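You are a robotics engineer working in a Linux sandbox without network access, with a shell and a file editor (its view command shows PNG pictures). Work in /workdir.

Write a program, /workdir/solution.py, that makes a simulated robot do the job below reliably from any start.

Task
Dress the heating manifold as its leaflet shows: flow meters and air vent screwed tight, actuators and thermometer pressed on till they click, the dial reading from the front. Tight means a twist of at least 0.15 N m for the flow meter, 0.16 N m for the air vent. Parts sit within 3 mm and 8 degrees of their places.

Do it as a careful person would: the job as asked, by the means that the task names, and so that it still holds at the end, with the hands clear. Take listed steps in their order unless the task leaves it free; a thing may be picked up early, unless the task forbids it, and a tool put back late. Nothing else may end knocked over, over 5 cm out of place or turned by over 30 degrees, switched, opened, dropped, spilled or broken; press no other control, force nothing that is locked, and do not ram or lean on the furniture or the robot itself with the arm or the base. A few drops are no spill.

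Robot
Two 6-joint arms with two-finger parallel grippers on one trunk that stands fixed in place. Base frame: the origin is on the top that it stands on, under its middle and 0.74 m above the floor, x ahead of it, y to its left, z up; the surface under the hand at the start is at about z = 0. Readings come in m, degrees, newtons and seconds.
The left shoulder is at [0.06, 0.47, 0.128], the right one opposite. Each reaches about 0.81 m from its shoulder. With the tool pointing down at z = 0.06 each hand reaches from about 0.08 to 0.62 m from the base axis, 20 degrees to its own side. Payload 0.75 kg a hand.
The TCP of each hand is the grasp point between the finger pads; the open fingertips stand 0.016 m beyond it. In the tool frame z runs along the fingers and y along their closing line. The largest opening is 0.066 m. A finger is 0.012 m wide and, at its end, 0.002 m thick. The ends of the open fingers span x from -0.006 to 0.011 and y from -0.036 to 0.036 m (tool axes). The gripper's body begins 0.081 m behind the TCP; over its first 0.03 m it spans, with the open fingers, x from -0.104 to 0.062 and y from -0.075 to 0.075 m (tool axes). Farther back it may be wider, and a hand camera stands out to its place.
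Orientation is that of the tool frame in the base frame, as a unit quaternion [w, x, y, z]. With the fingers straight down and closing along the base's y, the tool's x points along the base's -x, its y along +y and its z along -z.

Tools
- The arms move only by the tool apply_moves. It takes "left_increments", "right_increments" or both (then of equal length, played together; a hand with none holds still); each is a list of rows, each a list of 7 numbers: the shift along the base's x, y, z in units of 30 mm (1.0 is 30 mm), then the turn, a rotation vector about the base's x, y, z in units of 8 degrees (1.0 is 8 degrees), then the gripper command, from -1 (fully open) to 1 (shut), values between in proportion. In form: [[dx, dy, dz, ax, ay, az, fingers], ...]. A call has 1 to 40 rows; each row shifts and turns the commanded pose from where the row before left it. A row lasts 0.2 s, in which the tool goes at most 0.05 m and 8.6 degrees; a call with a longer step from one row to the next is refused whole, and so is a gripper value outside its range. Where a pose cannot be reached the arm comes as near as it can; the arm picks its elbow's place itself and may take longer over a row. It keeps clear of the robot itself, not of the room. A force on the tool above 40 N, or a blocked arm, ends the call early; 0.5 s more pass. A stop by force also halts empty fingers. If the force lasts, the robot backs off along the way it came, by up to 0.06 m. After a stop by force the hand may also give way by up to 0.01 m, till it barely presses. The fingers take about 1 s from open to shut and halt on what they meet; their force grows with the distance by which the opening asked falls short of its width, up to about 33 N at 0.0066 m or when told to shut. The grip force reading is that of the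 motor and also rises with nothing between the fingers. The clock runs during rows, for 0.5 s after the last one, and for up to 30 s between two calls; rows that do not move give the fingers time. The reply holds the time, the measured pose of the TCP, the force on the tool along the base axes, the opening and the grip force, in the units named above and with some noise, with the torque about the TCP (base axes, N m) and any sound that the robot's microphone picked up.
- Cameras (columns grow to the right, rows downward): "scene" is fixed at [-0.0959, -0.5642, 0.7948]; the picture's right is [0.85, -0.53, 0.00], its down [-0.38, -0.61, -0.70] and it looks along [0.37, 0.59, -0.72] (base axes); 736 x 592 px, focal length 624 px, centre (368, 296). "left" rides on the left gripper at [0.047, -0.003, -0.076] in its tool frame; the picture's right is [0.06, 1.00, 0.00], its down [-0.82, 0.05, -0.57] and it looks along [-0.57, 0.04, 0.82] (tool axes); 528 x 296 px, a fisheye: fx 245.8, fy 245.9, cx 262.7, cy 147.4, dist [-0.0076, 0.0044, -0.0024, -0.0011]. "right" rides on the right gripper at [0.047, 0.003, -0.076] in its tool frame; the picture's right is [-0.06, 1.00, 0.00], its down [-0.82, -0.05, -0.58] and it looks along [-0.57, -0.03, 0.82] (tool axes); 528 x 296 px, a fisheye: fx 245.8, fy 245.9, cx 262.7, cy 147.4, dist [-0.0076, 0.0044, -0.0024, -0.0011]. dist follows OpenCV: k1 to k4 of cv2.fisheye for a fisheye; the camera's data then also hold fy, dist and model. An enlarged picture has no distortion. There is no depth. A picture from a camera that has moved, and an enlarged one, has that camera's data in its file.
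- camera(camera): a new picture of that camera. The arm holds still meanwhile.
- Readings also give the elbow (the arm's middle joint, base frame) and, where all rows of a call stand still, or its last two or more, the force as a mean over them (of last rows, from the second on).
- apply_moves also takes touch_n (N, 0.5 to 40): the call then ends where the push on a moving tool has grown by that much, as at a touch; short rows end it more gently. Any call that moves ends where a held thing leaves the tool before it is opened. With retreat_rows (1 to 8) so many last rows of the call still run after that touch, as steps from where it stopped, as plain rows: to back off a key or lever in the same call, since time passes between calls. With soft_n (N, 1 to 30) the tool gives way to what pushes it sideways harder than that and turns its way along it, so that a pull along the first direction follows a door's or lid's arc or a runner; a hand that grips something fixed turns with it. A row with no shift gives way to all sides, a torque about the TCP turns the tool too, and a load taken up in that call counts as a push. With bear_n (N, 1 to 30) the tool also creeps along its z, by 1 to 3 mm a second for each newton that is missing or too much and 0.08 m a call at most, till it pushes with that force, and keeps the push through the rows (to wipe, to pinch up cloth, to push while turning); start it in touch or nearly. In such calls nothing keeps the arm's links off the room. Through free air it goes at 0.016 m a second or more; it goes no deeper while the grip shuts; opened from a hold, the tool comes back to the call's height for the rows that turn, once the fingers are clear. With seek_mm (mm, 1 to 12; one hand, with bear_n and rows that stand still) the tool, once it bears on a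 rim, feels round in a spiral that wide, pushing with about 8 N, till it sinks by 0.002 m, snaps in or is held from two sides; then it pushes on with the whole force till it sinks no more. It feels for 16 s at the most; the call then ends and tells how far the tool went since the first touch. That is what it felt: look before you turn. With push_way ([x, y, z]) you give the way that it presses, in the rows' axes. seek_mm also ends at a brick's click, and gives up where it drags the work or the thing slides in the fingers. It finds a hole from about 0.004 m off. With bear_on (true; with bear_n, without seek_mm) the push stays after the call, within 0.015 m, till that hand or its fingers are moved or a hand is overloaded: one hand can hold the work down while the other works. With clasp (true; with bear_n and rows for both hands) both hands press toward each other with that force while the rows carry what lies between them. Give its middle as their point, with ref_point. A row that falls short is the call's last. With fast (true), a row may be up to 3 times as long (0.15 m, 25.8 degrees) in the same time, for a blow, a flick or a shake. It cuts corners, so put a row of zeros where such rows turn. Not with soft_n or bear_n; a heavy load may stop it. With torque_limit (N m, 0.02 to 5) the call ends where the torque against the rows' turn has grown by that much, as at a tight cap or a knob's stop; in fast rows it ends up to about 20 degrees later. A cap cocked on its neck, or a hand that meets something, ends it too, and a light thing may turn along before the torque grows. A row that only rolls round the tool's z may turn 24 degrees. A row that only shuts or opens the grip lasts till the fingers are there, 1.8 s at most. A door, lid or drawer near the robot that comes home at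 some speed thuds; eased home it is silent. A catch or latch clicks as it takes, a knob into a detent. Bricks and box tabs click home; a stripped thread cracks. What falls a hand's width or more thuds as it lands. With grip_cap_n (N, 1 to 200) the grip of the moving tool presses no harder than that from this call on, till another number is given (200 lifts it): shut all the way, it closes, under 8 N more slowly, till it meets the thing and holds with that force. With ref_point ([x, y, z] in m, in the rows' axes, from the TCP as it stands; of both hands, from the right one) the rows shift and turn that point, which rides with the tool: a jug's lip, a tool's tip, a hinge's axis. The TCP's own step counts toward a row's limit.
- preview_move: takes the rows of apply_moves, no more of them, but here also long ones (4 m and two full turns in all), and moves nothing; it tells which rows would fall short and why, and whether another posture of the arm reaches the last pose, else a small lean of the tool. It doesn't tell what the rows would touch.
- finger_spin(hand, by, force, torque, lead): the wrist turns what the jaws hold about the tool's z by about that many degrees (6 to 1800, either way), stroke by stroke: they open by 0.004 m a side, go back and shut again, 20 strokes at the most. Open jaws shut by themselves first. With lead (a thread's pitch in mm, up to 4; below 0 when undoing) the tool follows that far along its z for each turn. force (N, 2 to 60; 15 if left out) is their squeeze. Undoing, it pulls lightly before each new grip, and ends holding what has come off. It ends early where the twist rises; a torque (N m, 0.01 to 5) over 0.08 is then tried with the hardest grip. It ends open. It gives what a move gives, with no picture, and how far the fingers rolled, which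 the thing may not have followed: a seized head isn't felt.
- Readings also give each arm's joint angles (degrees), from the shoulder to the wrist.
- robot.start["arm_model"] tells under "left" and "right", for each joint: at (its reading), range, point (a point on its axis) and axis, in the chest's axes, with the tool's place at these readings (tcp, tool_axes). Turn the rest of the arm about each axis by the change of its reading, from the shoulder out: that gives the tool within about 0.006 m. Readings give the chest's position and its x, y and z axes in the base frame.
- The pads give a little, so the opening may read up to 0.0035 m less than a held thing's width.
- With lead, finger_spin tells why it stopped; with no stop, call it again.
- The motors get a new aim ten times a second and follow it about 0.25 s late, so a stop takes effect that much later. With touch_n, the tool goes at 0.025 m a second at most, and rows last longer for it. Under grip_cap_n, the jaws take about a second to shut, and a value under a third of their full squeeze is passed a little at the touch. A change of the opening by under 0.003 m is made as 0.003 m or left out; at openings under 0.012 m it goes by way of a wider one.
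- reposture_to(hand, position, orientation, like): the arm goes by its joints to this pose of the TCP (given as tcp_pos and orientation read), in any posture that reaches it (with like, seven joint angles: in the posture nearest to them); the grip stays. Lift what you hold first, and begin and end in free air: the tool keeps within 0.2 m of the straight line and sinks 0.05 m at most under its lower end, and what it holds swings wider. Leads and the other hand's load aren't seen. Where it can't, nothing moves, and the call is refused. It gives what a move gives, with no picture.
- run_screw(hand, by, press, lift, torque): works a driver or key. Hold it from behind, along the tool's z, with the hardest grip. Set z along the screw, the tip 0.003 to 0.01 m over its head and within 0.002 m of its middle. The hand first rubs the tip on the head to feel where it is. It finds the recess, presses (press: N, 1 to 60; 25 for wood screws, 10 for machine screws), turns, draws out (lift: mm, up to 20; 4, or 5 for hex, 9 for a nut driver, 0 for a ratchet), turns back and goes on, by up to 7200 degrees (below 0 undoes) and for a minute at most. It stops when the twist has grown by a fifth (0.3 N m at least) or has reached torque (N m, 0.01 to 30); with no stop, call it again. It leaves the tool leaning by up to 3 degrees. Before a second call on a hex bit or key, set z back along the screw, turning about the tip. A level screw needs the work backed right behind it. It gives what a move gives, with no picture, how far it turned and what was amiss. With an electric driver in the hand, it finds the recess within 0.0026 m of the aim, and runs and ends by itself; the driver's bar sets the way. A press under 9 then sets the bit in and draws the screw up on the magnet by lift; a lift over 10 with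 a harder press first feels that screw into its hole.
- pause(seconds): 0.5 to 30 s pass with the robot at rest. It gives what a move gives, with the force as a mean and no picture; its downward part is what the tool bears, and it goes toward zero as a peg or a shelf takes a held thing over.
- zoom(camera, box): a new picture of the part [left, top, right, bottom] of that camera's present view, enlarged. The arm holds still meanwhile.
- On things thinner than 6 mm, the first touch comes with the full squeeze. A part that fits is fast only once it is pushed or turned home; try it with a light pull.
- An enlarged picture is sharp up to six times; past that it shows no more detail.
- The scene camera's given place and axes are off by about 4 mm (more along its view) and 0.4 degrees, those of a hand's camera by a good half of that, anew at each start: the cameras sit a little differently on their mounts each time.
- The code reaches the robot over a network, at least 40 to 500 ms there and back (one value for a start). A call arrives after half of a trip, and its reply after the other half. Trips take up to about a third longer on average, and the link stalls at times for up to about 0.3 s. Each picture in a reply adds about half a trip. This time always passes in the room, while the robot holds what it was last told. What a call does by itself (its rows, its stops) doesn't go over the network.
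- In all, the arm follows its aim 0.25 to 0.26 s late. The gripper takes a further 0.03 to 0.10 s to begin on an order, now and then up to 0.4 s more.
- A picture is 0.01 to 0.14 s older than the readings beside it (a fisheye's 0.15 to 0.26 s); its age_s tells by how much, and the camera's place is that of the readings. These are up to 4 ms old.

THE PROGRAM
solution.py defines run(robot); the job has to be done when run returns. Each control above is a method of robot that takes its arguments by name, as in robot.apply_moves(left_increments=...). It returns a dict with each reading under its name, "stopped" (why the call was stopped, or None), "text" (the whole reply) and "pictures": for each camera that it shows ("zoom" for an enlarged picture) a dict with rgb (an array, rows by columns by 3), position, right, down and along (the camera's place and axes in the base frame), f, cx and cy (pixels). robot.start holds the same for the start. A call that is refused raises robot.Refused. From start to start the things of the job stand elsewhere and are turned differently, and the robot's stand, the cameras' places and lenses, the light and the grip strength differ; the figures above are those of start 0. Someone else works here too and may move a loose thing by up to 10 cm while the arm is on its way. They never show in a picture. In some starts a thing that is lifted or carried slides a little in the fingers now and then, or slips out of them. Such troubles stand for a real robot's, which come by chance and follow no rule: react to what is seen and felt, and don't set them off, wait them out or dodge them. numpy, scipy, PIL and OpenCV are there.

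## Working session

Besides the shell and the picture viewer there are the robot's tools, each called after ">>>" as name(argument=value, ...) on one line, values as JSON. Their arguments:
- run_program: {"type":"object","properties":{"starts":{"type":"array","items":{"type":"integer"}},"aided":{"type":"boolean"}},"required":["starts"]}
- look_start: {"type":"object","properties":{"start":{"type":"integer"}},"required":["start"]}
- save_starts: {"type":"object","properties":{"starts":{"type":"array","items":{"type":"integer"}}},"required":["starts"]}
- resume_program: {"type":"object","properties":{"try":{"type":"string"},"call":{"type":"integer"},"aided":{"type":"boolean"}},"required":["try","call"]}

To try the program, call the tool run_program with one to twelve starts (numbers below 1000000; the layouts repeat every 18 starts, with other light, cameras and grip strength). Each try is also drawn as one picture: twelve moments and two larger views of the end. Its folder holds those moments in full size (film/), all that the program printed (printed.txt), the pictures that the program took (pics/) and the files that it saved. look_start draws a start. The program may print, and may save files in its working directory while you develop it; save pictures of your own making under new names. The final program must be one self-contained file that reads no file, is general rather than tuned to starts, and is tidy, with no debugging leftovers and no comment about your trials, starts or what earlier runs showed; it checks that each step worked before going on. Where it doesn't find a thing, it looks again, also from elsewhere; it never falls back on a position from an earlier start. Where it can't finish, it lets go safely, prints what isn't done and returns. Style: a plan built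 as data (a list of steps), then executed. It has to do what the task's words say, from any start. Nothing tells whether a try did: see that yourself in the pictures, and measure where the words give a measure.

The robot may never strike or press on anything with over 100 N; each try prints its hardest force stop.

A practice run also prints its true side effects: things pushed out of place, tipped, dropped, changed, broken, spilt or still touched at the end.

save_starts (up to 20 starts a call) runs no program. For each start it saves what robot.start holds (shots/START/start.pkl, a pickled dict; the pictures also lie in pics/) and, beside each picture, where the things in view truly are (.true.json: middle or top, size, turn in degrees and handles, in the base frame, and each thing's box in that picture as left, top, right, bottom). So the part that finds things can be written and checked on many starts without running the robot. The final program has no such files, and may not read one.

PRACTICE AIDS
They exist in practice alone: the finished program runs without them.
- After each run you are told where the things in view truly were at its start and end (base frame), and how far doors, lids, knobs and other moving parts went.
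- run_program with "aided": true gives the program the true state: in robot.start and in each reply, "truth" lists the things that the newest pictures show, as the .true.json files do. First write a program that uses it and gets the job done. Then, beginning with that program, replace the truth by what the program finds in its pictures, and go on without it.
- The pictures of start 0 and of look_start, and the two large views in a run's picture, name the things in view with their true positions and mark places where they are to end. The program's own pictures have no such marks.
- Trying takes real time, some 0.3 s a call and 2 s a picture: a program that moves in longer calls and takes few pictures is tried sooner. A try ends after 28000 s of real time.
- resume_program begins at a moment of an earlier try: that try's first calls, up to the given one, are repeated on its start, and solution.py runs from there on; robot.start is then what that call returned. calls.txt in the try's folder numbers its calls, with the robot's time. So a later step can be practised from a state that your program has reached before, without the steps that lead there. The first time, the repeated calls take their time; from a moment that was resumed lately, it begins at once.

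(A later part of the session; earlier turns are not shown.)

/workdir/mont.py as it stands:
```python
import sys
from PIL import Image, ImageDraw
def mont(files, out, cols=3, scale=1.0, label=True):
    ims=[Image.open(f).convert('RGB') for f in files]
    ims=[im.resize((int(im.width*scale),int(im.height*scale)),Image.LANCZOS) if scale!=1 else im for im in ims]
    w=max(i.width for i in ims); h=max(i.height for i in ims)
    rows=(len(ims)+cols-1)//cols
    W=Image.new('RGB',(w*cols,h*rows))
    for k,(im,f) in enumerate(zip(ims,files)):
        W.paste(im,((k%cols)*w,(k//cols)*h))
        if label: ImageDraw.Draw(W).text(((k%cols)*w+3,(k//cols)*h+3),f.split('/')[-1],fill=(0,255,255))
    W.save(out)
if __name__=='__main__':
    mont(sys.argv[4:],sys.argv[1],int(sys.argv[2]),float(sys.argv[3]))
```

```bash
cd /workdir; head -8 runs/005_start8/printed.txt | cut -c1-300; ls runs/005_start8 runs/005_start8/pics; python3 mont.py tmp/a.png 3 1 runs/005_start8/pics/0{06,07,08,13,17,21}*.png; cat runs/005_start8/pics/007_zoom.json
```

```text
/workdir/runs/005_start8 ['.link', 'solution.py', 'printed.txt', 'pics']
right go d [-140.2 -305.7   -8.8] err [ 1.2 -1.6  6.3] [ 0.8 -0.5  0. ] F [5.0, 3.0, 3.8] None [25.2, -38.6, 0.0, 117.8, 0.6, 100.0, 25.3]
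left go d [-34.2 -80.9 -60. ] err [-1.5  4.   1.1] [ 0.3  0.3 -0.1] F [-7.1, 12.8, -3.6] None [60.4, 17.1, 0.0, 72.3, 0.1, 91.1, 60.3]
left go d [ 1.5 -4.  -1.1] err [ 1.3 -0.7 -0.6] [ 0.1 -0.2  0. ] F [-4.0, 8.5, -1.6] None [60.5, 18.0, 0.0, 71.2, -0.2, 90.9, 60.5]
left go d [-1.3  0.7  0.6] err [ 2.2 -2.6 -0.9] [-0.5 -0.5  0. ] F [4.0, -5.4, 6.0] None [60.6, 18.0, 0.0, 71.3, -0.2, 90.2, 60.6]
left go d [-2.2  2.6  0.9] err [ 0.  -1.4 -1.6] [0.  0.1 0.1] F [4.4, -7.0, 1.5] None [60.6, 18.0, 0.0, 71.4, 0.1, 90.7, 60.6]
taken
left go d [  0.  -38.6 -38.4] err [-2.9  6.2  1. ] [ 0.5  0.3 -0.1] F [-7.6, 13.3, -2.7] None [62.8, 24.6, 0.0, 68.3, 0.2, 87.8, 62.7]
runs/005_start8:
calls.txt
film
film.png
log.pkl
pics
printed.txt
solution.py

runs/005_start8/pics:
000_left.json
000_left.png
000_right.json
000_right.png
000_scene.json
000_scene.png
007_left.json
007_left.png
008_zoom.json
008_zoom.png
009_zoom.json
009_zoom.png
015_left.json
015_left.png
019_left.json
019_left.png
024_left.json
024_left.png
029_left.json
029_left.png
033_left.json
033_left.png
037_left.json
037_left.png
038_scene.json
038_scene.pngTraceback (most recent call last):
  File "/workdir/mont.py", line 14, in <module>
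    mont(sys.argv[4:],sys.argv[1],int(sys.argv[2]),float(sys.argv[3]))
    ~~~~^^^^^^^^^^^^^^^^^^^^^^^^^^^^^^^^^^^^^^^^^^^^^^^^^^^^^^^^^^^^^^
  File "/workdir/mont.py", line 4, in mont
    ims=[Image.open(f).convert('RGB') for f in files]
         ~~~~~~~~~~^^^
    fp = builtins.open(filename, "rb")
FileNotFoundError: [Errno 2] No such file or directory: 'runs/005_start8/pics/006*.png'
cat: runs/005_start8/pics/007_zoom.json: No such file or directory
```

View /workdir/tmp/a.png

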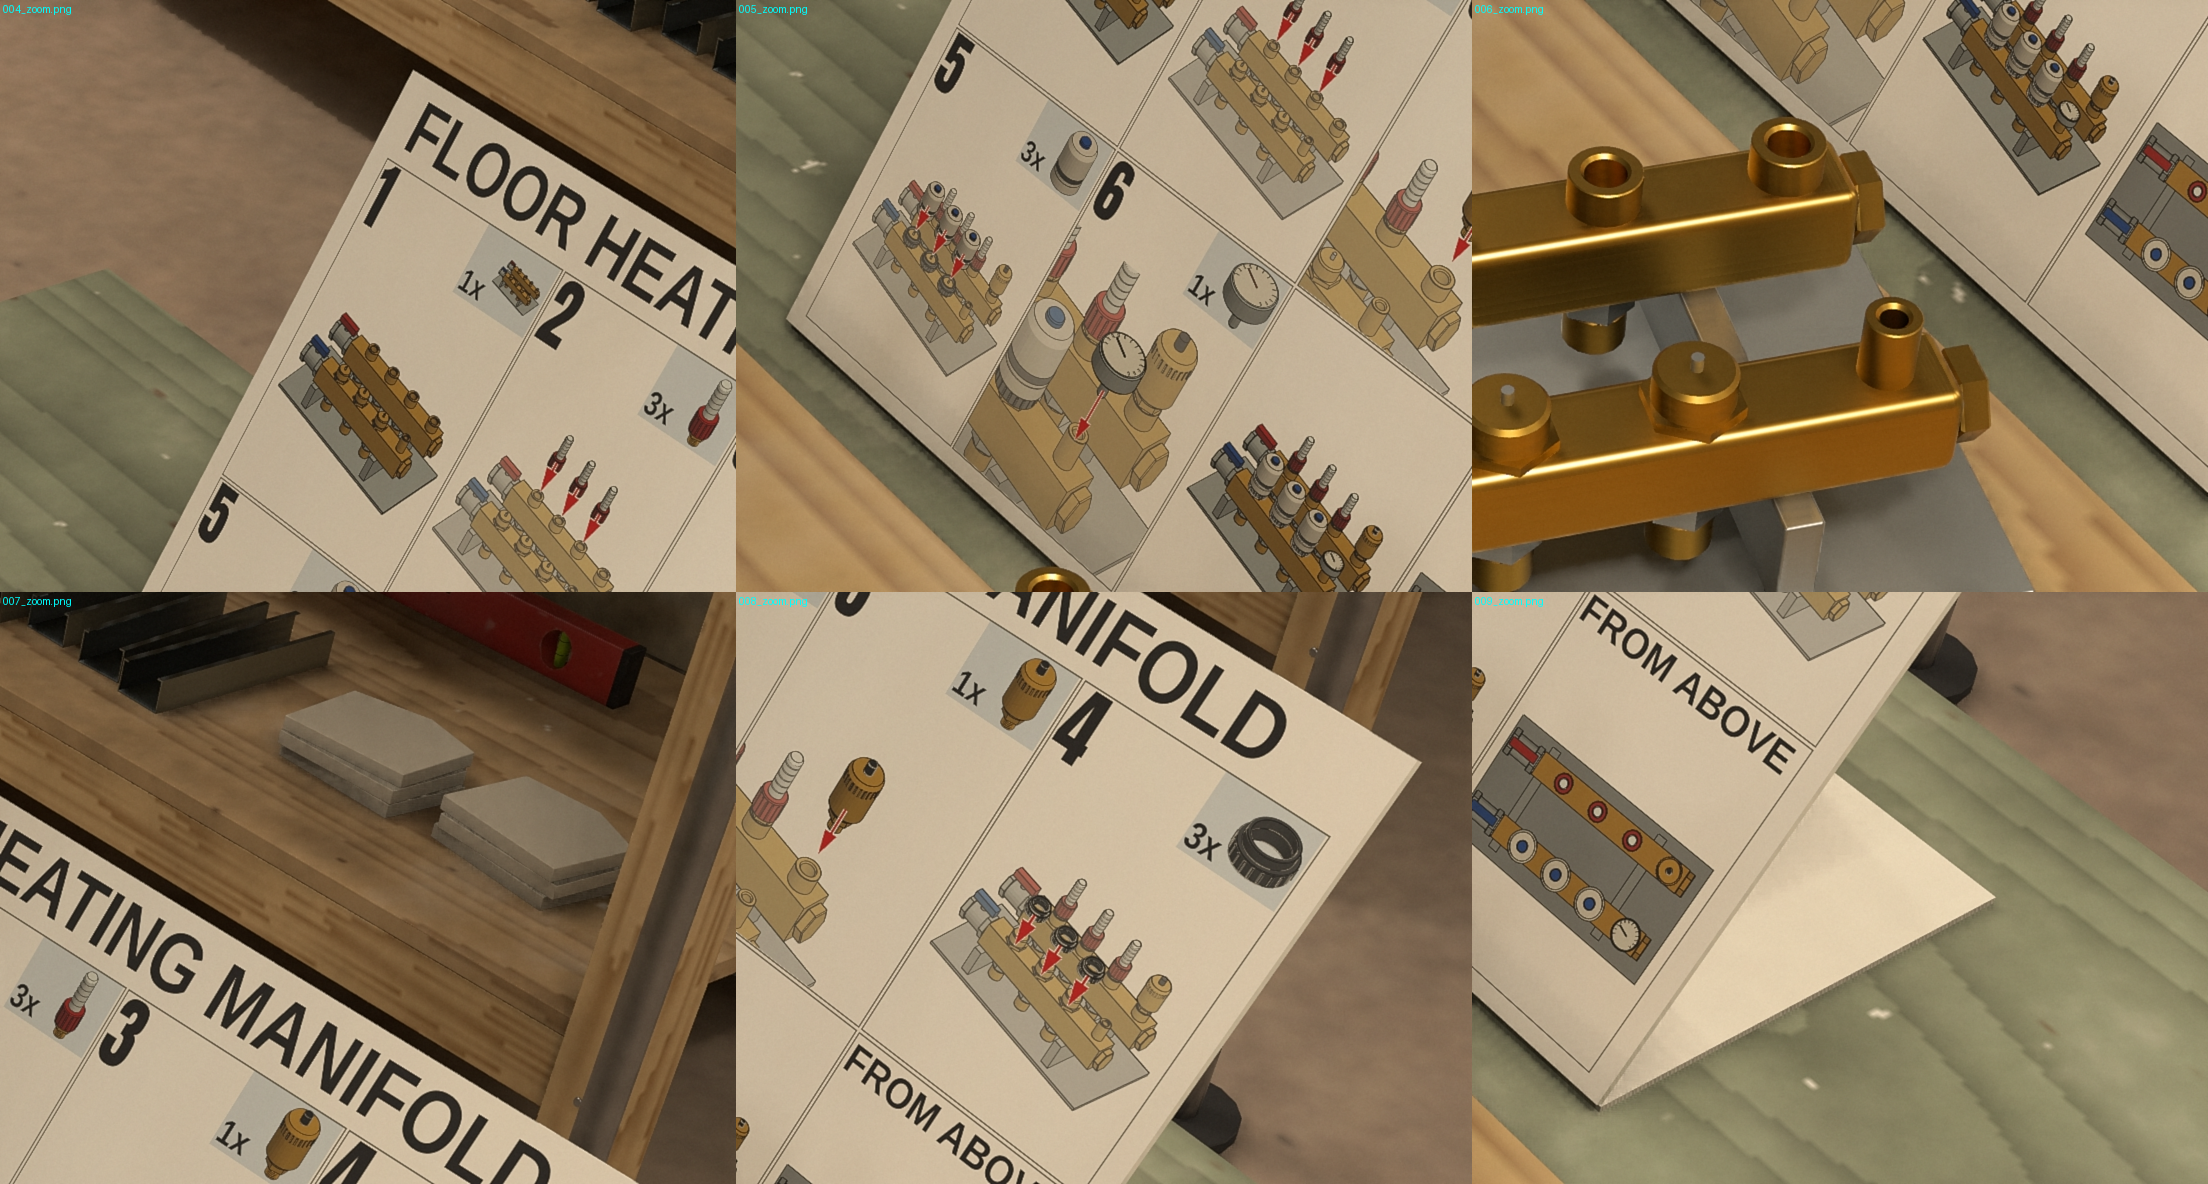

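```bash
cd /workdir; python3 mont.py tmp/b.png 3 1 runs/005_start8/pics/0{07,08,09,15,19,24,37}*.png; cat runs/005_start8/pics/008_zoom.json; echo; cat runs/005_start8/pics/009_zoom.json; echo;  cat runs/005_start8/pics/007_left.json
```

```text
{"position": [0.2338, 0.0746, 0.2744], "right": [-0.06, 0.9981, 0.001], "down": [0.8182, 0.0486, 0.5728], "along": [0.5718, 0.0353, -0.8197], "f": 409.1, "cx": 260.4, "cy": 372.1, "age_s": 0.168}
{"position": [0.2338, 0.0746, 0.2744], "right": [-0.06, 0.9981, 0.0011], "down": [0.8183, 0.0486, 0.5728], "along": [0.5717, 0.0353, -0.8197], "f": 1395.0, "cx": 255.6, "cy": 573.1, "age_s": 0.168}
{"position": [0.2338, 0.0746, 0.2744], "right": [-0.06, 0.9981, 0.001], "down": [0.8182, 0.0486, 0.5729], "along": [0.5719, 0.0353, -0.8196], "f": 245.8, "cx": 262.7, "cy": 147.4, "fy": 245.9, "dist": [-0.0076, 0.0044, -0.0024, -0.0011], "model": "fisheye", "age_s": 0.155}
```

View /workdir/tmp/b.png

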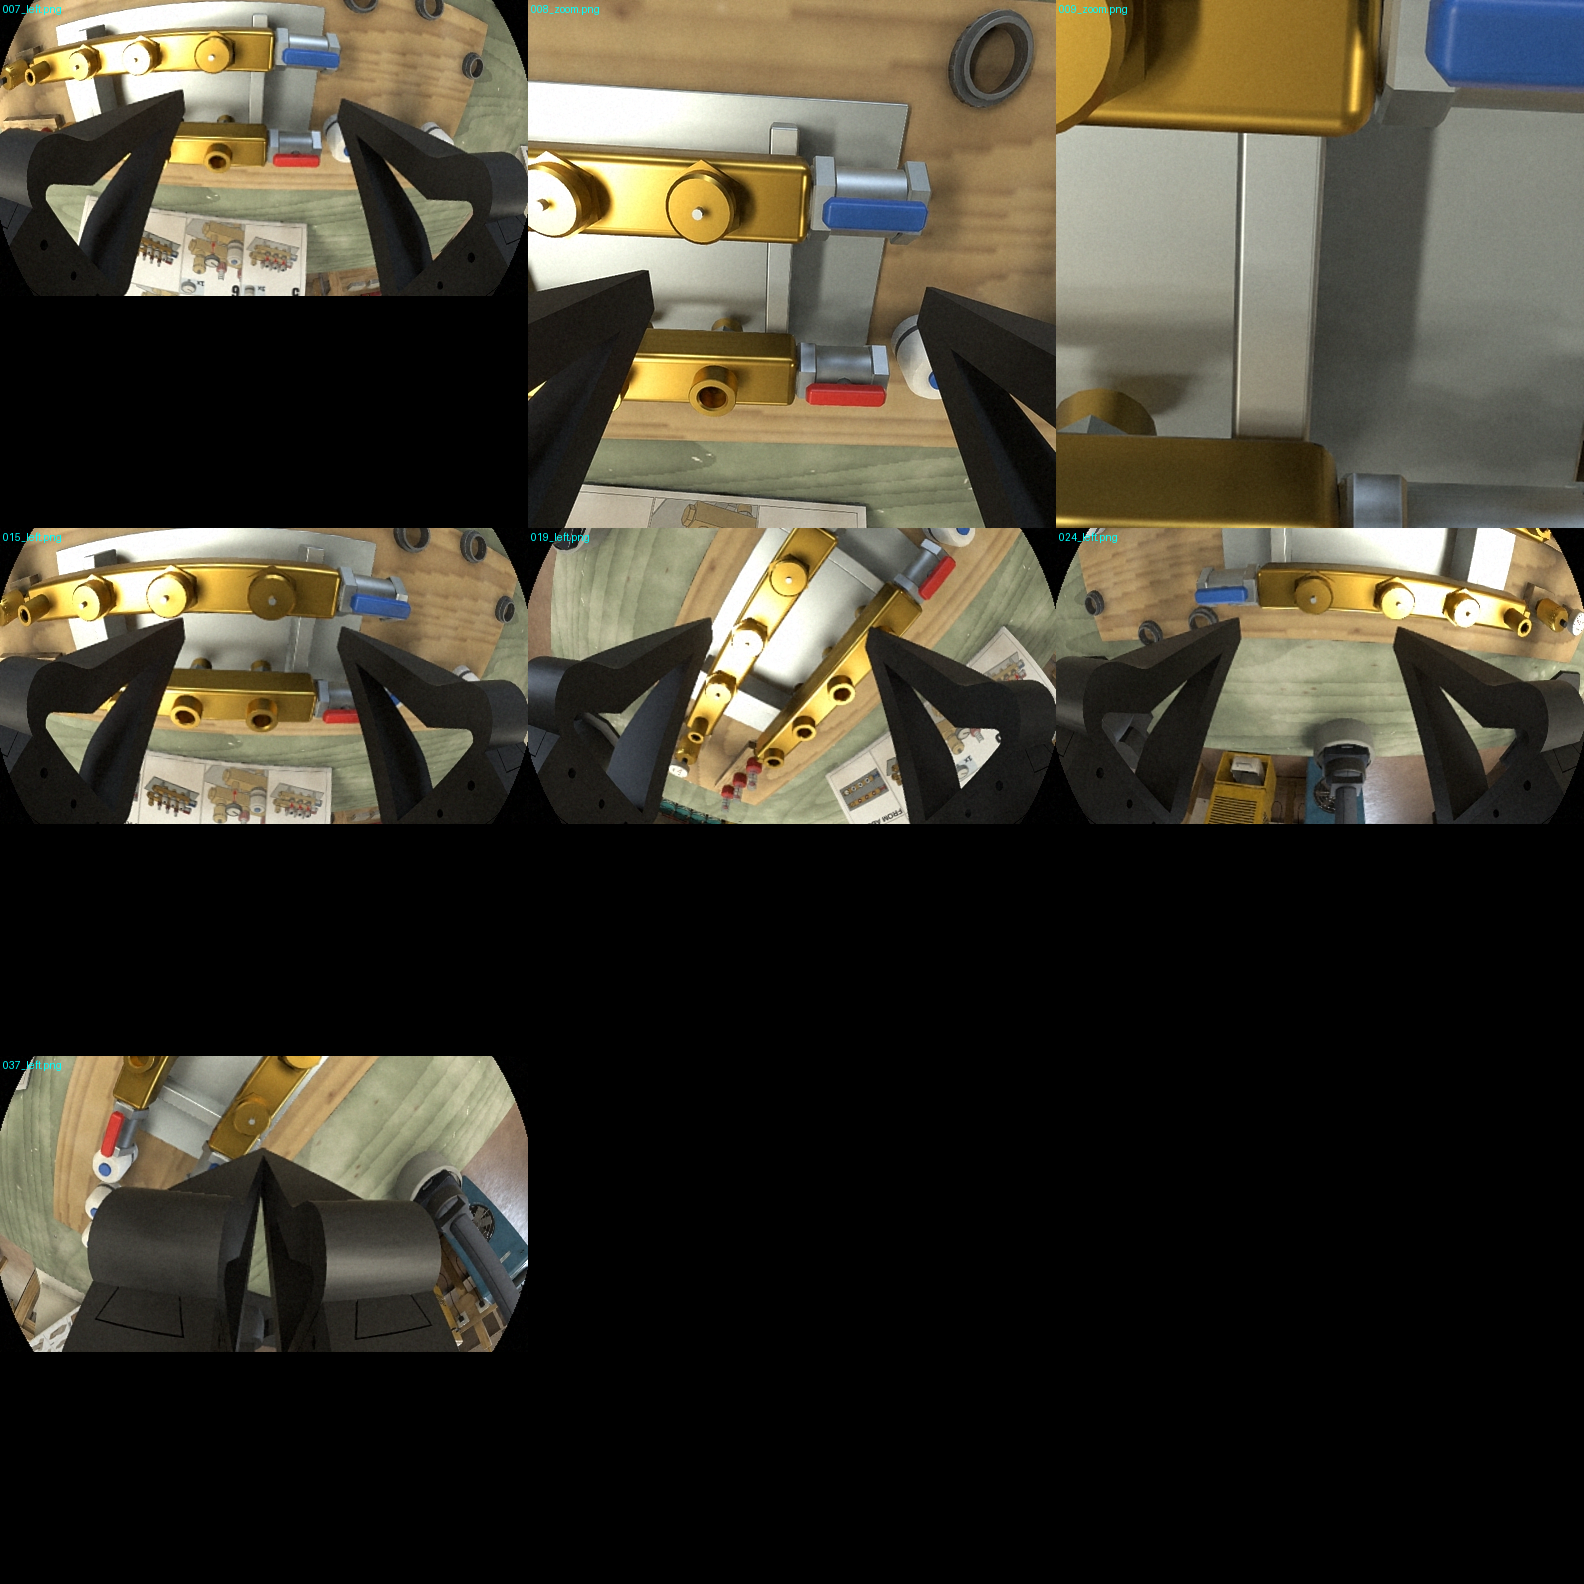

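```bash
cd /workdir; cat > solution.py <<'EOF'
import numpy as np, pickle, os
from scipy.spatial.transform import Rotation as Rot
def quatR(q): return Rot.from_quat([q[1],q[2],q[3],q[0]]).as_matrix()
np.set_printoptions(suppress=True, precision=1, linewidth=200)
def run(robot):
    h='left'
    st={'r':robot.start,'c':np.array(robot.start[h+'_tcp_pos'])}
    def mv(d,n=1,still=0,**kw):
        d=np.array(d)/1000
        rows=[[*(d/n/0.03),0,0,0,-1]]*n+[[0,0,0,0,0,0,-1]]*still
        p0=np.array(st['r'][h+'_tcp_pos'])
        r=st['r']=robot.apply_moves(**{h+'_increments':[[float(x) for x in r] for r in rows]},**kw)
        st['c']=st['c']+d
        p=np.array(r[h+'_tcp_pos'])
        print('d',d*1000,'moved',(p-p0)*1000,'meas-cum',(p-st['c'])*1000,'rot',Rot.from_matrix(quatR(r[h+'_orientation'])@np.diag([-1,1,-1])).as_rotvec(degrees=True),'F',r[h+'_wrist_force'],'t',r['time_s'],np.array(r[h+'_joint angles'])[[0,1,3,4,5,6]])
    def pause(s):
        p0=np.array(st['r'][h+'_tcp_pos'])
        r=st['r']=robot.pause(seconds=s)
        p=np.array(r[h+'_tcp_pos'])
        print('pause',s,'moved',(p-p0)*1000,'meas-cum',(p-st['c'])*1000,'F',r[h+'_wrist_force'])
    mv([0,0,0])
    mv([0,-60,-70],3)
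    pause(1);pause(1);pause(3)
    for i in range(4): mv([0,0,0])
    for i in range(6): mv([1,0,0])
    for i in range(6): mv([-1,0,0])
    for i in range(6): mv([0,1,0])
    for i in range(6): mv([0,-1,0])
    for i in range(6): mv([0,0,-1])
    for i in range(6): mv([0,0,1])
    pause(2)
    mv([0,0,30],3); mv([0,0,-30],3);mv([0,0,30],3); mv([0,0,-30],3,5); mv([0,0,30],3,5); mv([0,0,-30],10); mv([0,0,30],3);mv([0,0,-30],10,touch_n=30)
    mv([0,30,0],3,3); mv([0,-30,0],3,3); mv([30,0,0],3,3); mv([-30,0,0],3,3)
EOF
```

```text
(no output)
```

>>> run_program(starts=[8])

```text
start 8: the program ran to its end; ended at 63 s after 58 calls; force stops 0; side effects: none; picture: runs/006_start8/film.png
truly, at the start (base frame, m): heating manifold middle [0.32, -0.017, 0.061], turned -91.0 degrees; adapter ring middle [0.265, 0.383, 0.017], turned -124.0 degrees; adapter ring middle [0.218, 0.186, 0.017], turned 10.0 degrees; adapter ring middle [0.205, 0.278, 0.017], turned 152.0 degrees; actuator middle [0.385, 0.337, 0.036], turned -91.0 degrees; actuator middle [0.384, 0.262, 0.036], turned -91.0 degrees; actuator middle [0.383, 0.187, 0.036], turned -91.0 degrees; flow meter middle [0.387, -0.243, 0.049], turned -91.0 degrees; flow meter middle [0.386, -0.303, 0.049], turned -91.0 degrees; flow meter middle [0.386, -0.363, 0.049], turned -91.0 degrees; air vent middle [0.277, -0.251, 0.046], turned -91.0 degrees; dial thermometer middle [0.276, -0.341, 0.03], turned -91.0 degrees; manifold kit board middle [0.34, -0.017, 0.017], turned -91.0 degrees; manifold leaflet middle [0.655, -0.042, 0.133], turned -96.0 degrees
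truly, at the end (base frame, m): heating manifold middle [0.32, -0.017, 0.061], turned -91.0 degrees; adapter ring middle [0.265, 0.383, 0.017], turned -124.0 degrees; adapter ring middle [0.218, 0.186, 0.017], turned 10.0 degrees; adapter ring middle [0.205, 0.278, 0.017], turned 152.0 degrees; actuator middle [0.385, 0.337, 0.036], turned -91.0 degrees; actuator middle [0.384, 0.262, 0.036], turned -91.0 degrees; actuator middle [0.383, 0.187, 0.036], turned -91.0 degrees; flow meter middle [0.387, -0.243, 0.049], turned -91.0 degrees; flow meter middle [0.386, -0.303, 0.049], turned -91.0 degrees; flow meter middle [0.386, -0.363, 0.049], turned -91.0 degrees; air vent middle [0.277, -0.251, 0.046], turned -91.0 degrees; dial thermometer middle [0.276, -0.341, 0.03], turned -91.0 degrees; manifold kit board middle [0.34, -0.017, 0.017], turned -91.0 degrees; manifold leaflet middle [0.655, -0.042, 0.133], turned -96.0 degrees
 0.2  1.1 -1.7] rot [ 0.5  0.5 -0.2] F [1.8, -3.3, 1.6] t 36.6 [55.3 18.2 73.9  0.1 88.7 55. ]
d [0. 0. 1.] moved [0. 0. 0.] meas-cum [ 0.2  1.1 -2.7] rot [ 0.5  0.5 -0.2] F [0.6, -0.8, -1.1] t 37.4 [55.3 18.2 73.9  0.1 88.7 55. ]
d [0. 0. 1.] moved [-0.3  0.8  0.4] meas-cum [-0.1  1.9 -3.3] rot [ 0.7  0.6 -0.2] F [-5.6, 8.2, -4.4] t 38.1 [55.3 18.1 73.8  0.1 89.  55. ]
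d [0. 0. 1.] moved [-0.1 -0.2  0.5] meas-cum [-0.2  1.7 -3.8] rot [ 0.7  0.6 -0.2] F [-2.1, 2.4, -2.2] t 38.9 [55.3 18.1 73.6  0.1 89.2 55. ]
d [0. 0. 1.] moved [-0.3  0.3  0.2] meas-cum [-0.5  2.  -4.6] rot [ 0.8  0.7 -0.2] F [-3.6, 6.1, -4.9] t 39.7 [55.3 18.1 73.6  0.1 89.3 55.1]
pause 2 moved [-0.1 -0.3  0.9] meas-cum [-0.6  1.7 -3.7] F [-3.6, 5.7, -4.8]
d [ 0.  0. 30.] moved [ 0.1  0.5 30.7] meas-cum [-0.5  2.2 -3. ] rot [ 0.7  0.6 -0.2] F [-6.2, 10.1, -5.6] t 43.4 [55.3 18.1 67.7  0.1 95.1 55.1]
d [  0.   0. -30.] moved [  0.8  -1.2 -26.6] meas-cum [0.3 1.  0.4] rot [ 0.6  0.5 -0.2] F [5.2, -6.5, 4.8] t 44.6 [55.3 18.1 72.7  0.1 89.9 55.1]
d [ 0.  0. 30.] moved [-0.1  0.5 30.3] meas-cum [0.2 1.5 0.7] rot [ 0.5  0.5 -0.2] F [-7.9, 12.8, -6.4] t 45.8 [55.3 18.1 67.   0.1 95.5 55.1]
d [  0.   0. -30.] moved [ -0.6   0.2 -34. ] meas-cum [-0.4  1.7 -3.3] rot [ 0.8  0.6 -0.2] F [6.2, -9.5, 4.3] t 47.9 [55.3 18.2 73.4  0.1 89.5 55.1]
d [ 0.  0. 30.] moved [-0.9  1.3 27.4] meas-cum [-1.3  3.  -5.9] rot [ 1.   0.8 -0.1] F [-3.8, 5.2, -6.9] t 50.1 [55.3 18.1 68.2  0.1 94.9 55.1]
d [  0.   0. -30.] moved [  1.3  -2.4 -24. ] meas-cum [0.  0.6 0.1] rot [ 0.5  0.5 -0.2] F [4.3, -5.7, 5.5] t 52.6 [55.3 18.1 72.7  0.1 89.8 55.1]
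d [ 0.  0. 30.] moved [-0.8  1.8 26.6] meas-cum [-0.8  2.4 -3.3] rot [ 0.8  0.6 -0.2] F [-5.6, 8.7, -6.7] t 53.8 [55.3 18.1 67.7  0.1 95.2 55.1]
d [  0.   0. -30.] moved [  0.9  -2.  -25.8] meas-cum [0.1 0.4 0.9] rot [ 0.3  0.3 -0.2] F [3.5, -5.2, 5.2] t 56.4 [55.3 18.1 72.6  0.1 89.8 55.1]
d [ 0. 30.  0.] moved [-1.4 28.6 -7. ] meas-cum [-1.3 -1.  -6.1] rot [ 1.3  1.  -0.2] F [10.1, -13.8, 2.8] t 58.2 [53.3 14.  80.1  0.1 87.5 53.1]
d [  0. -30.   0.] moved [ -1.1 -24.9   6. ] meas-cum [-2.4  4.1 -0.1] rot [ 0.3  0.5 -0.2] F [-8.0, 11.9, -6.0] t 59.9 [55.3 17.1 74.3  0.1 89.1 55.1]
d [30.  0.  0.] moved [29.9 -2.9  0.3] meas-cum [-2.5  1.2  0.2] rot [ 0.3  0.5 -0.1] F [-9.3, 12.5, -5.9] t 61.7 [52.5 21.5 67.6  0.1 91.5 52.4]
d [-30.   0.   0.] moved [-26.4  -0.2  -7.6] meas-cum [ 1.1  1.  -7.4] rot [ 1.3  1.  -0.2] F [11.8, -15.5, 3.8] t 63.5 [55.2 18.9 73.   0.1 89.7 54.9]
```

```bash
cd /workdir; cat runs/006*/printed.txt
```

```text
d [0. 0. 0.] moved [ 0.  -0.1  0. ] meas-cum [ 0.  -0.1  0. ] rot [ 0.6  0.5 -0.2] F [-1.2, 1.4, -0.6] t 0.8 [50.5  9.  72.4  0.1 99.3 50.3]
d [  0. -60. -70.] moved [ -2.1 -58.  -66.8] meas-cum [-2.1  1.9  3.2] rot [ 0.6  0.3 -0.3] F [-5.1, 8.0, -0.4] t 2.0 [55.5 17.7 72.9  0.1 90.2 55.1]
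pause 1 moved [ 0.3 -0.6 -0.6] meas-cum [-1.8  1.3  2.6] F [-4.2, 6.8, -0.4]
pause 1 moved [ 0.1 -0.1 -0.1] meas-cum [-1.7  1.2  2.5] F [-4.1, 6.9, -0.9]
pause 3 moved [ 0.1 -0.3 -0.1] meas-cum [-1.6  0.9  2.4] F [-4.5, 5.1, 0.0]
d [0. 0. 0.] moved [ 0.  -0.1 -0.1] meas-cum [-1.6  0.8  2.3] rot [ 0.5  0.3 -0.3] F [-3.5, 4.9, -0.4] t 9.4 [55.5 17.9 72.8  0.1 90.  55.2]
d [0. 0. 0.] moved [0.1 0.  0. ] meas-cum [-1.5  0.8  2.3] rot [ 0.5  0.3 -0.3] F [-2.9, 5.1, 0.0] t 10.2 [55.5 17.9 72.8  0.1 90.  55.2]
d [0. 0. 0.] moved [ 0.2 -0.1 -0.2] meas-cum [-1.3  0.7  2.1] rot [ 0.5  0.3 -0.3] F [-4.1, 4.2, 0.6] t 11.0 [55.5 17.9 72.8  0.1 90.  55.2]
d [0. 0. 0.] moved [0. 0. 0.] meas-cum [-1.3  0.7  2.1] rot [ 0.5  0.3 -0.3] F [-3.7, 5.7, -0.2] t 11.7 [55.5 17.9 72.8  0.1 89.9 55.2]
d [1. 0. 0.] moved [ 0.  -0.1 -0.1] meas-cum [-2.3  0.6  2. ] rot [ 0.5  0.3 -0.3] F [-3.4, 5.7, 0.2] t 12.5 [55.5 17.9 72.8  0.1 89.9 55.2]
d [1. 0. 0.] moved [ 0.1  0.  -0.3] meas-cum [-3.2  0.6  1.7] rot [ 0.6  0.3 -0.3] F [-5.3, 7.9, -1.3] t 13.3 [55.5 17.9 72.8  0.1 89.9 55.2]
d [1. 0. 0.] moved [ 1.   0.4 -0.7] meas-cum [-3.2  1.   1. ] rot [ 0.6  0.3 -0.2] F [-9.1, 11.3, -4.4] t 14.0 [55.3 18.  72.7  0.1 89.9 55.1]
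d [1. 0. 0.] moved [ 0.1 -0.1  0. ] meas-cum [-4.1  0.9  1. ] rot [ 0.6  0.3 -0.2] F [-6.6, 8.7, -3.4] t 15.0 [55.3 18.1 72.7  0.1 89.9 55.1]
d [1. 0. 0.] moved [ 1.8 -0.7 -0.6] meas-cum [-3.3  0.2  0.4] rot [ 0.6  0.3 -0.2] F [-9.1, 12.0, -6.2] t 15.8 [55.2 18.4 72.3  0.1 89.9 54.9]
d [1. 0. 0.] moved [ 1.1  0.4 -0.4] meas-cum [-3.2  0.6  0. ] rot [ 0.6  0.3 -0.2] F [-8.6, 10.3, -5.3] t 16.6 [55.1 18.5 72.3  0.1 89.9 54.8]
d [-1.  0.  0.] moved [0.5 0.1 0.1] meas-cum [-1.7  0.7  0.1] rot [ 0.6  0.3 -0.2] F [-5.4, 6.9, -3.4] t 17.3 [55.  18.5 72.3  0.1 89.9 54.7]
d [-1.  0.  0.] moved [0. 0. 0.] meas-cum [-0.7  0.7  0.1] rot [ 0.6  0.3 -0.2] F [-1.3, 2.1, -0.1] t 18.1 [55.  18.5 72.2  0.1 89.9 54.7]
d [-1.  0.  0.] moved [ 0.   0.  -0.1] meas-cum [0.3 0.7 0. ] rot [ 0.6  0.3 -0.2] F [3.0, -3.2, 4.0] t 18.9 [55.  18.5 72.2  0.1 89.9 54.7]
d [-1.  0.  0.] moved [-0.4  0.4 -0.8] meas-cum [ 0.9  1.1 -0.8] rot [ 0.6  0.5 -0.2] F [5.8, -8.1, 4.8] t 19.6 [55.  18.5 72.4  0.1 89.9 54.8]
d [-1.  0.  0.] moved [-0.7 -0.2 -0.1] meas-cum [ 1.2  0.9 -0.9] rot [ 0.6  0.5 -0.2] F [5.4, -6.6, 4.2] t 20.4 [55.1 18.5 72.4  0.1 89.9 54.9]
d [-1.  0.  0.] moved [-0.2  0.1 -0.7] meas-cum [ 2.   1.  -1.6] rot [ 0.7  0.6 -0.2] F [6.9, -8.4, 4.4] t 21.2 [55.1 18.5 72.6  0.1 89.9 54.9]
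d [0. 1. 0.] moved [-0.2  0.3 -0.4] meas-cum [ 1.8  0.3 -2. ] rot [ 0.8  0.6 -0.2] F [6.5, -9.7, 3.6] t 21.9 [55.1 18.5 72.7  0.1 89.9 54.9]
d [0. 1. 0.] moved [-0.8  1.1 -2.7] meas-cum [ 1.   0.4 -4.7] rot [ 1.   0.8 -0.2] F [8.2, -10.3, 2.9] t 22.7 [55.1 18.5 73.2  0.1 89.7 54.9]
d [0. 1. 0.] moved [-0.4  0.6 -1.5] meas-cum [ 0.6 -0.  -6.2] rot [ 1.3  0.9 -0.2] F [10.2, -14.4, 4.1] t 23.5 [55.1 18.5 73.5  0.1 89.6 54.9]
d [0. 1. 0.] moved [0.  0.1 0.1] meas-cum [ 0.6 -0.9 -6.1] rot [ 1.3  0.9 -0.2] F [6.4, -9.5, -0.1] t 24.2 [55.1 18.4 73.5  0.1 89.6 54.9]
d [0. 1. 0.] moved [-0.3  0.4 -0.3] meas-cum [ 0.3 -1.5 -6.4] rot [ 1.3  1.  -0.2] F [10.6, -14.8, 3.5] t 25.1 [55.1 18.4 73.6  0.1 89.6 54.9]
d [0. 1. 0.] moved [-0.7  0.7 -0.5] meas-cum [-0.4 -1.8 -6.9] rot [ 1.3  1.  -0.2] F [10.5, -15.0, 3.7] t 25.9 [55.1 18.2 73.9  0.1 89.5 54.9]
d [ 0. -1.  0.] moved [0.  0.  0.1] meas-cum [-0.4 -0.8 -6.8] rot [ 1.3  1.  -0.2] F [11.1, -15.1, 4.1] t 26.7 [55.1 18.2 73.9  0.1 89.5 54.9]
d [ 0. -1.  0.] moved [0.  0.  0.1] meas-cum [-0.4  0.2 -6.7] rot [ 1.3  1.  -0.2] F [4.4, -6.5, -0.8] t 27.4 [55.1 18.2 74.   0.1 89.5 54.9]
d [ 0. -1.  0.] moved [0.  0.  0.1] meas-cum [-0.4  1.2 -6.6] rot [ 1.3  1.  -0.2] F [4.6, -6.8, 0.1] t 28.2 [55.1 18.2 74.   0.1 89.5 54.9]
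d [ 0. -1.  0.] moved [0.  0.  0.1] meas-cum [-0.4  2.2 -6.5] rot [ 1.3  1.  -0.2] F [4.4, -5.3, 0.2] t 29.0 [55.1 18.2 74.   0.1 89.5 54.9]
d [ 0. -1.  0.] moved [ 0.2 -0.5  1. ] meas-cum [-0.2  2.7 -5.5] rot [ 1.1  0.9 -0.1] F [-4.1, 5.6, -4.9] t 29.7 [55.1 18.2 73.8  0.1 89.5 54.9]
d [ 0. -1.  0.] moved [ 0.3 -0.4  0.8] meas-cum [ 0.1  3.3 -4.7] rot [ 1.   0.8 -0.1] F [-4.6, 6.4, -4.9] t 30.5 [55.2 18.2 73.7  0.1 89.5 55. ]
d [ 0.  0. -1.] moved [-0.7 -0.7  0. ] meas-cum [-0.6  2.6 -3.7] rot [ 1.   0.8 -0.2] F [-1.5, 3.2, -3.4] t 31.2 [55.3 18.2 73.6  0.1 89.5 55. ]
d [ 0.  0. -1.] moved [ 0.2 -0.4  0.1] meas-cum [-0.4  2.2 -2.6] rot [ 0.9  0.7 -0.2] F [-0.8, 1.2, -0.6] t 32.0 [55.3 18.2 73.6  0.1 89.4 55. ]
d [ 0.  0. -1.] moved [0. 0. 0.] meas-cum [-0.4  2.2 -1.6] rot [ 0.9  0.7 -0.2] F [-0.7, 0.7, 0.2] t 32.8 [55.3 18.2 73.6  0.1 89.4 55. ]
d [ 0.  0. -1.] moved [ 0.7 -0.8  0.1] meas-cum [ 0.3  1.4 -0.5] rot [ 0.6  0.5 -0.2] F [0.5, -1.1, 1.1] t 33.5 [55.3 18.2 73.6  0.1 89.1 55. ]
d [ 0.  0. -1.] moved [ 0.  -0.1 -0.1] meas-cum [0.3 1.3 0.4] rot [ 0.6  0.5 -0.2] F [1.4, -0.9, 2.8] t 34.3 [55.3 18.2 73.6  0.1 89.1 55. ]
d [ 0.  0. -1.] moved [ 0.  -0.3 -0.9] meas-cum [0.3 1.  0.5] rot [ 0.5  0.5 -0.2] F [5.2, -7.3, 4.3] t 35.1 [55.3 18.2 73.8  0.1 88.7 55. ]
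d [0. 0. 1.] moved [ 0.   0.  -0.2] meas-cum [ 0.3  1.  -0.7] rot [ 0.5  0.5 -0.2] F [5.4, -6.8, 5.3] t 35.9 [55.3 18.2 73.8  0.1 88.7 55. ]
d [0. 0. 1.] moved [-0.1  0.1  0. ] meas-cum [ 0.2  1.1 -1.7] rot [ 0.5  0.5 -0.2] F [1.8, -3.3, 1.6] t 36.6 [55.3 18.2 73.9  0.1 88.7 55. ]
d [0. 0. 1.] moved [0. 0. 0.] meas-cum [ 0.2  1.1 -2.7] rot [ 0.5  0.5 -0.2] F [0.6, -0.8, -1.1] t 37.4 [55.3 18.2 73.9  0.1 88.7 55. ]
d [0. 0. 1.] moved [-0.3  0.8  0.4] meas-cum [-0.1  1.9 -3.3] rot [ 0.7  0.6 -0.2] F [-5.6, 8.2, -4.4] t 38.1 [55.3 18.1 73.8  0.1 89.  55. ]
d [0. 0. 1.] moved [-0.1 -0.2  0.5] meas-cum [-0.2  1.7 -3.8] rot [ 0.7  0.6 -0.2] F [-2.1, 2.4, -2.2] t 38.9 [55.3 18.1 73.6  0.1 89.2 55. ]
d [0. 0. 1.] moved [-0.3  0.3  0.2] meas-cum [-0.5  2.  -4.6] rot [ 0.8  0.7 -0.2] F [-3.6, 6.1, -4.9] t 39.7 [55.3 18.1 73.6  0.1 89.3 55.1]
pause 2 moved [-0.1 -0.3  0.9] meas-cum [-0.6  1.7 -3.7] F [-3.6, 5.7, -4.8]
d [ 0.  0. 30.] moved [ 0.1  0.5 30.7] meas-cum [-0.5  2.2 -3. ] rot [ 0.7  0.6 -0.2] F [-6.2, 10.1, -5.6] t 43.4 [55.3 18.1 67.7  0.1 95.1 55.1]
d [  0.   0. -30.] moved [  0.8  -1.2 -26.6] meas-cum [0.3 1.  0.4] rot [ 0.6  0.5 -0.2] F [5.2, -6.5, 4.8] t 44.6 [55.3 18.1 72.7  0.1 89.9 55.1]
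d [ 0.  0. 30.] moved [-0.1  0.5 30.3] meas-cum [0.2 1.5 0.7] rot [ 0.5  0.5 -0.2] F [-7.9, 12.8, -6.4] t 45.8 [55.3 18.1 67.   0.1 95.5 55.1]
d [  0.   0. -30.] moved [ -0.6   0.2 -34. ] meas-cum [-0.4  1.7 -3.3] rot [ 0.8  0.6 -0.2] F [6.2, -9.5, 4.3] t 47.9 [55.3 18.2 73.4  0.1 89.5 55.1]
d [ 0.  0. 30.] moved [-0.9  1.3 27.4] meas-cum [-1.3  3.  -5.9] rot [ 1.   0.8 -0.1] F [-3.8, 5.2, -6.9] t 50.1 [55.3 18.1 68.2  0.1 94.9 55.1]
d [  0.   0. -30.] moved [  1.3  -2.4 -24. ] meas-cum [0.  0.6 0.1] rot [ 0.5  0.5 -0.2] F [4.3, -5.7, 5.5] t 52.6 [55.3 18.1 72.7  0.1 89.8 55.1]
d [ 0.  0. 30.] moved [-0.8  1.8 26.6] meas-cum [-0.8  2.4 -3.3] rot [ 0.8  0.6 -0.2] F [-5.6, 8.7, -6.7] t 53.8 [55.3 18.1 67.7  0.1 95.2 55.1]
d [  0.   0. -30.] moved [  0.9  -2.  -25.8] meas-cum [0.1 0.4 0.9] rot [ 0.3  0.3 -0.2] F [3.5, -5.2, 5.2] t 56.4 [55.3 18.1 72.6  0.1 89.8 55.1]
d [ 0. 30.  0.] moved [-1.4 28.6 -7. ] meas-cum [-1.3 -1.  -6.1] rot [ 1.3  1.  -0.2] F [10.1, -13.8, 2.8] t 58.2 [53.3 14.  80.1  0.1 87.5 53.1]
d [  0. -30.   0.] moved [ -1.1 -24.9   6. ] meas-cum [-2.4  4.1 -0.1] rot [ 0.3  0.5 -0.2] F [-8.0, 11.9, -6.0] t 59.9 [55.3 17.1 74.3  0.1 89.1 55.1]
d [30.  0.  0.] moved [29.9 -2.9  0.3] meas-cum [-2.5  1.2  0.2] rot [ 0.3  0.5 -0.1] F [-9.3, 12.5, -5.9] t 61.7 [52.5 21.5 67.6  0.1 91.5 52.4]
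d [-30.   0.   0.] moved [-26.4  -0.2  -7.6] meas-cum [ 1.1  1.  -7.4] rot [ 1.3  1.  -0.2] F [11.8, -15.5, 3.8] t 63.5 [55.2 18.9 73.   0.1 89.7 54.9]
```

```bash
cd /workdir
mkdir -p src; cat > src/arm0.py <<'EOF'
import numpy as np
from scipy.spatial.transform import Rotation as Rot
def quatR(q): return Rot.from_quat([q[1],q[2],q[3],q[0]]).as_matrix()
DOWN=np.diag([-1.,1,-1])
def Rz(a): return Rot.from_euler('z',a,degrees=True).as_matrix()
def Ry(a): return Rot.from_euler('y',a,degrees=True).as_matrix()
def Rx(a): return Rot.from_euler('x',a,degrees=True).as_matrix()
class B:
    def __init__(s,robot):
        s.robot=robot; s.r=robot.start; s.log=[]
        s.c={h:s.pose(h) for h in ('left','right')}
        s.g={'left':-1,'right':-1}
    def pose(s,h): return np.array(s.r[h+'_tcp_pos']), quatR(s.r[h+'_orientation'])
    def go(s,h,p,R,g=None,step=0.03,**kw):
        if g is not None: s.g[h]=g
        p0,R0=s.c[h]
        d=np.array(p)-p0; w=Rot.from_matrix(R@R0.T).as_rotvec(degrees=True)
        n=int(max(1,np.ceil(np.linalg.norm(d)/step),np.ceil(np.linalg.norm(w)/8)))
        rows=[[*(d/n/0.03),*(w/n/8),s.g[h]]]*n+[[0,0,0,0,0,0,s.g[h]]]*2
        s.r=s.robot.apply_moves(**{h+'_increments':[[float(x) for x in r] for r in rows]},**kw)
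        s.c[h]=(np.array(p,float),R)
        return s.r
    def shot(s,c,box=None,tag=None):
        r=s.robot.camera(camera=c) if box is None else s.robot.zoom(camera=c,box=[int(b) for b in box])
        s.log.append(dict(r,cam=c,tag=tag))
        return r
def proj(p, X):
    d = np.asarray(X) - p['position']
    x, y, z = d @ p['right'], d @ p['down'], d @ p['along']
    if p.get('model')=='fisheye':
        r=np.hypot(x,y); th=np.arctan2(r,z)
        return p['cx']+p['f']*th*x/r, p['cy']+p['f']*th*y/r
    return p['cx'] + p['f'] * x / z, p['cy'] + p['f'] * y / z
EOF
cat > src/t1.py <<'EOF'
import pickle
def run(robot):
    b=B(robot)
    T=robot.start['truth']
    M=[t for t in T if t['name']=='heating manifold'][0]
    c=np.array(M['centre'])
    b.go('right',[0.2,-0.45,0.3],DOWN); b.go('left',[0.2,0.45,0.3],DOWN)
    p=b.shot('scene')['pictures']['scene']
    for X,w in [(c,0.2)]+[(c+Rz(M['yaw'])@[a,0,0.02],0.09) for a in (-0.1,0,0.1)]:
        u,v=proj(p,X); s=w*p['f']/np.linalg.norm(X-p['position'])
        b.shot('scene',[u-s,v-s*.8,u+s,v+s*.8])
    for h,sg in (('left',1),('right',-1)):
        for dx,dy,z,yaw,tilt in [(-0.04,0.06,0.24,0,0),(0.0,0.08,0.19,0,0),(-0.04,0.1,0.22,-50,0),(-0.04,0.1,0.22,50,0),(-0.06,0.06,0.24,-100,0),(0.03,0.05,0.22,0,20)]:
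            R=Rz(yaw*sg)@Ry(tilt)@DOWN
            b.go(h,[c[0]+dx,c[1]+sg*dy,z],R)
            b.shot(h)
            b.shot(h,[114,0,414,200])
        b.go(h,[0.2,sg*0.45,0.3],DOWN)
    pickle.dump(b.log,open('log.pkl','wb'))
EOF
cat src/arm0.py src/t1.py > solution.py
```

```text
(no output)
```

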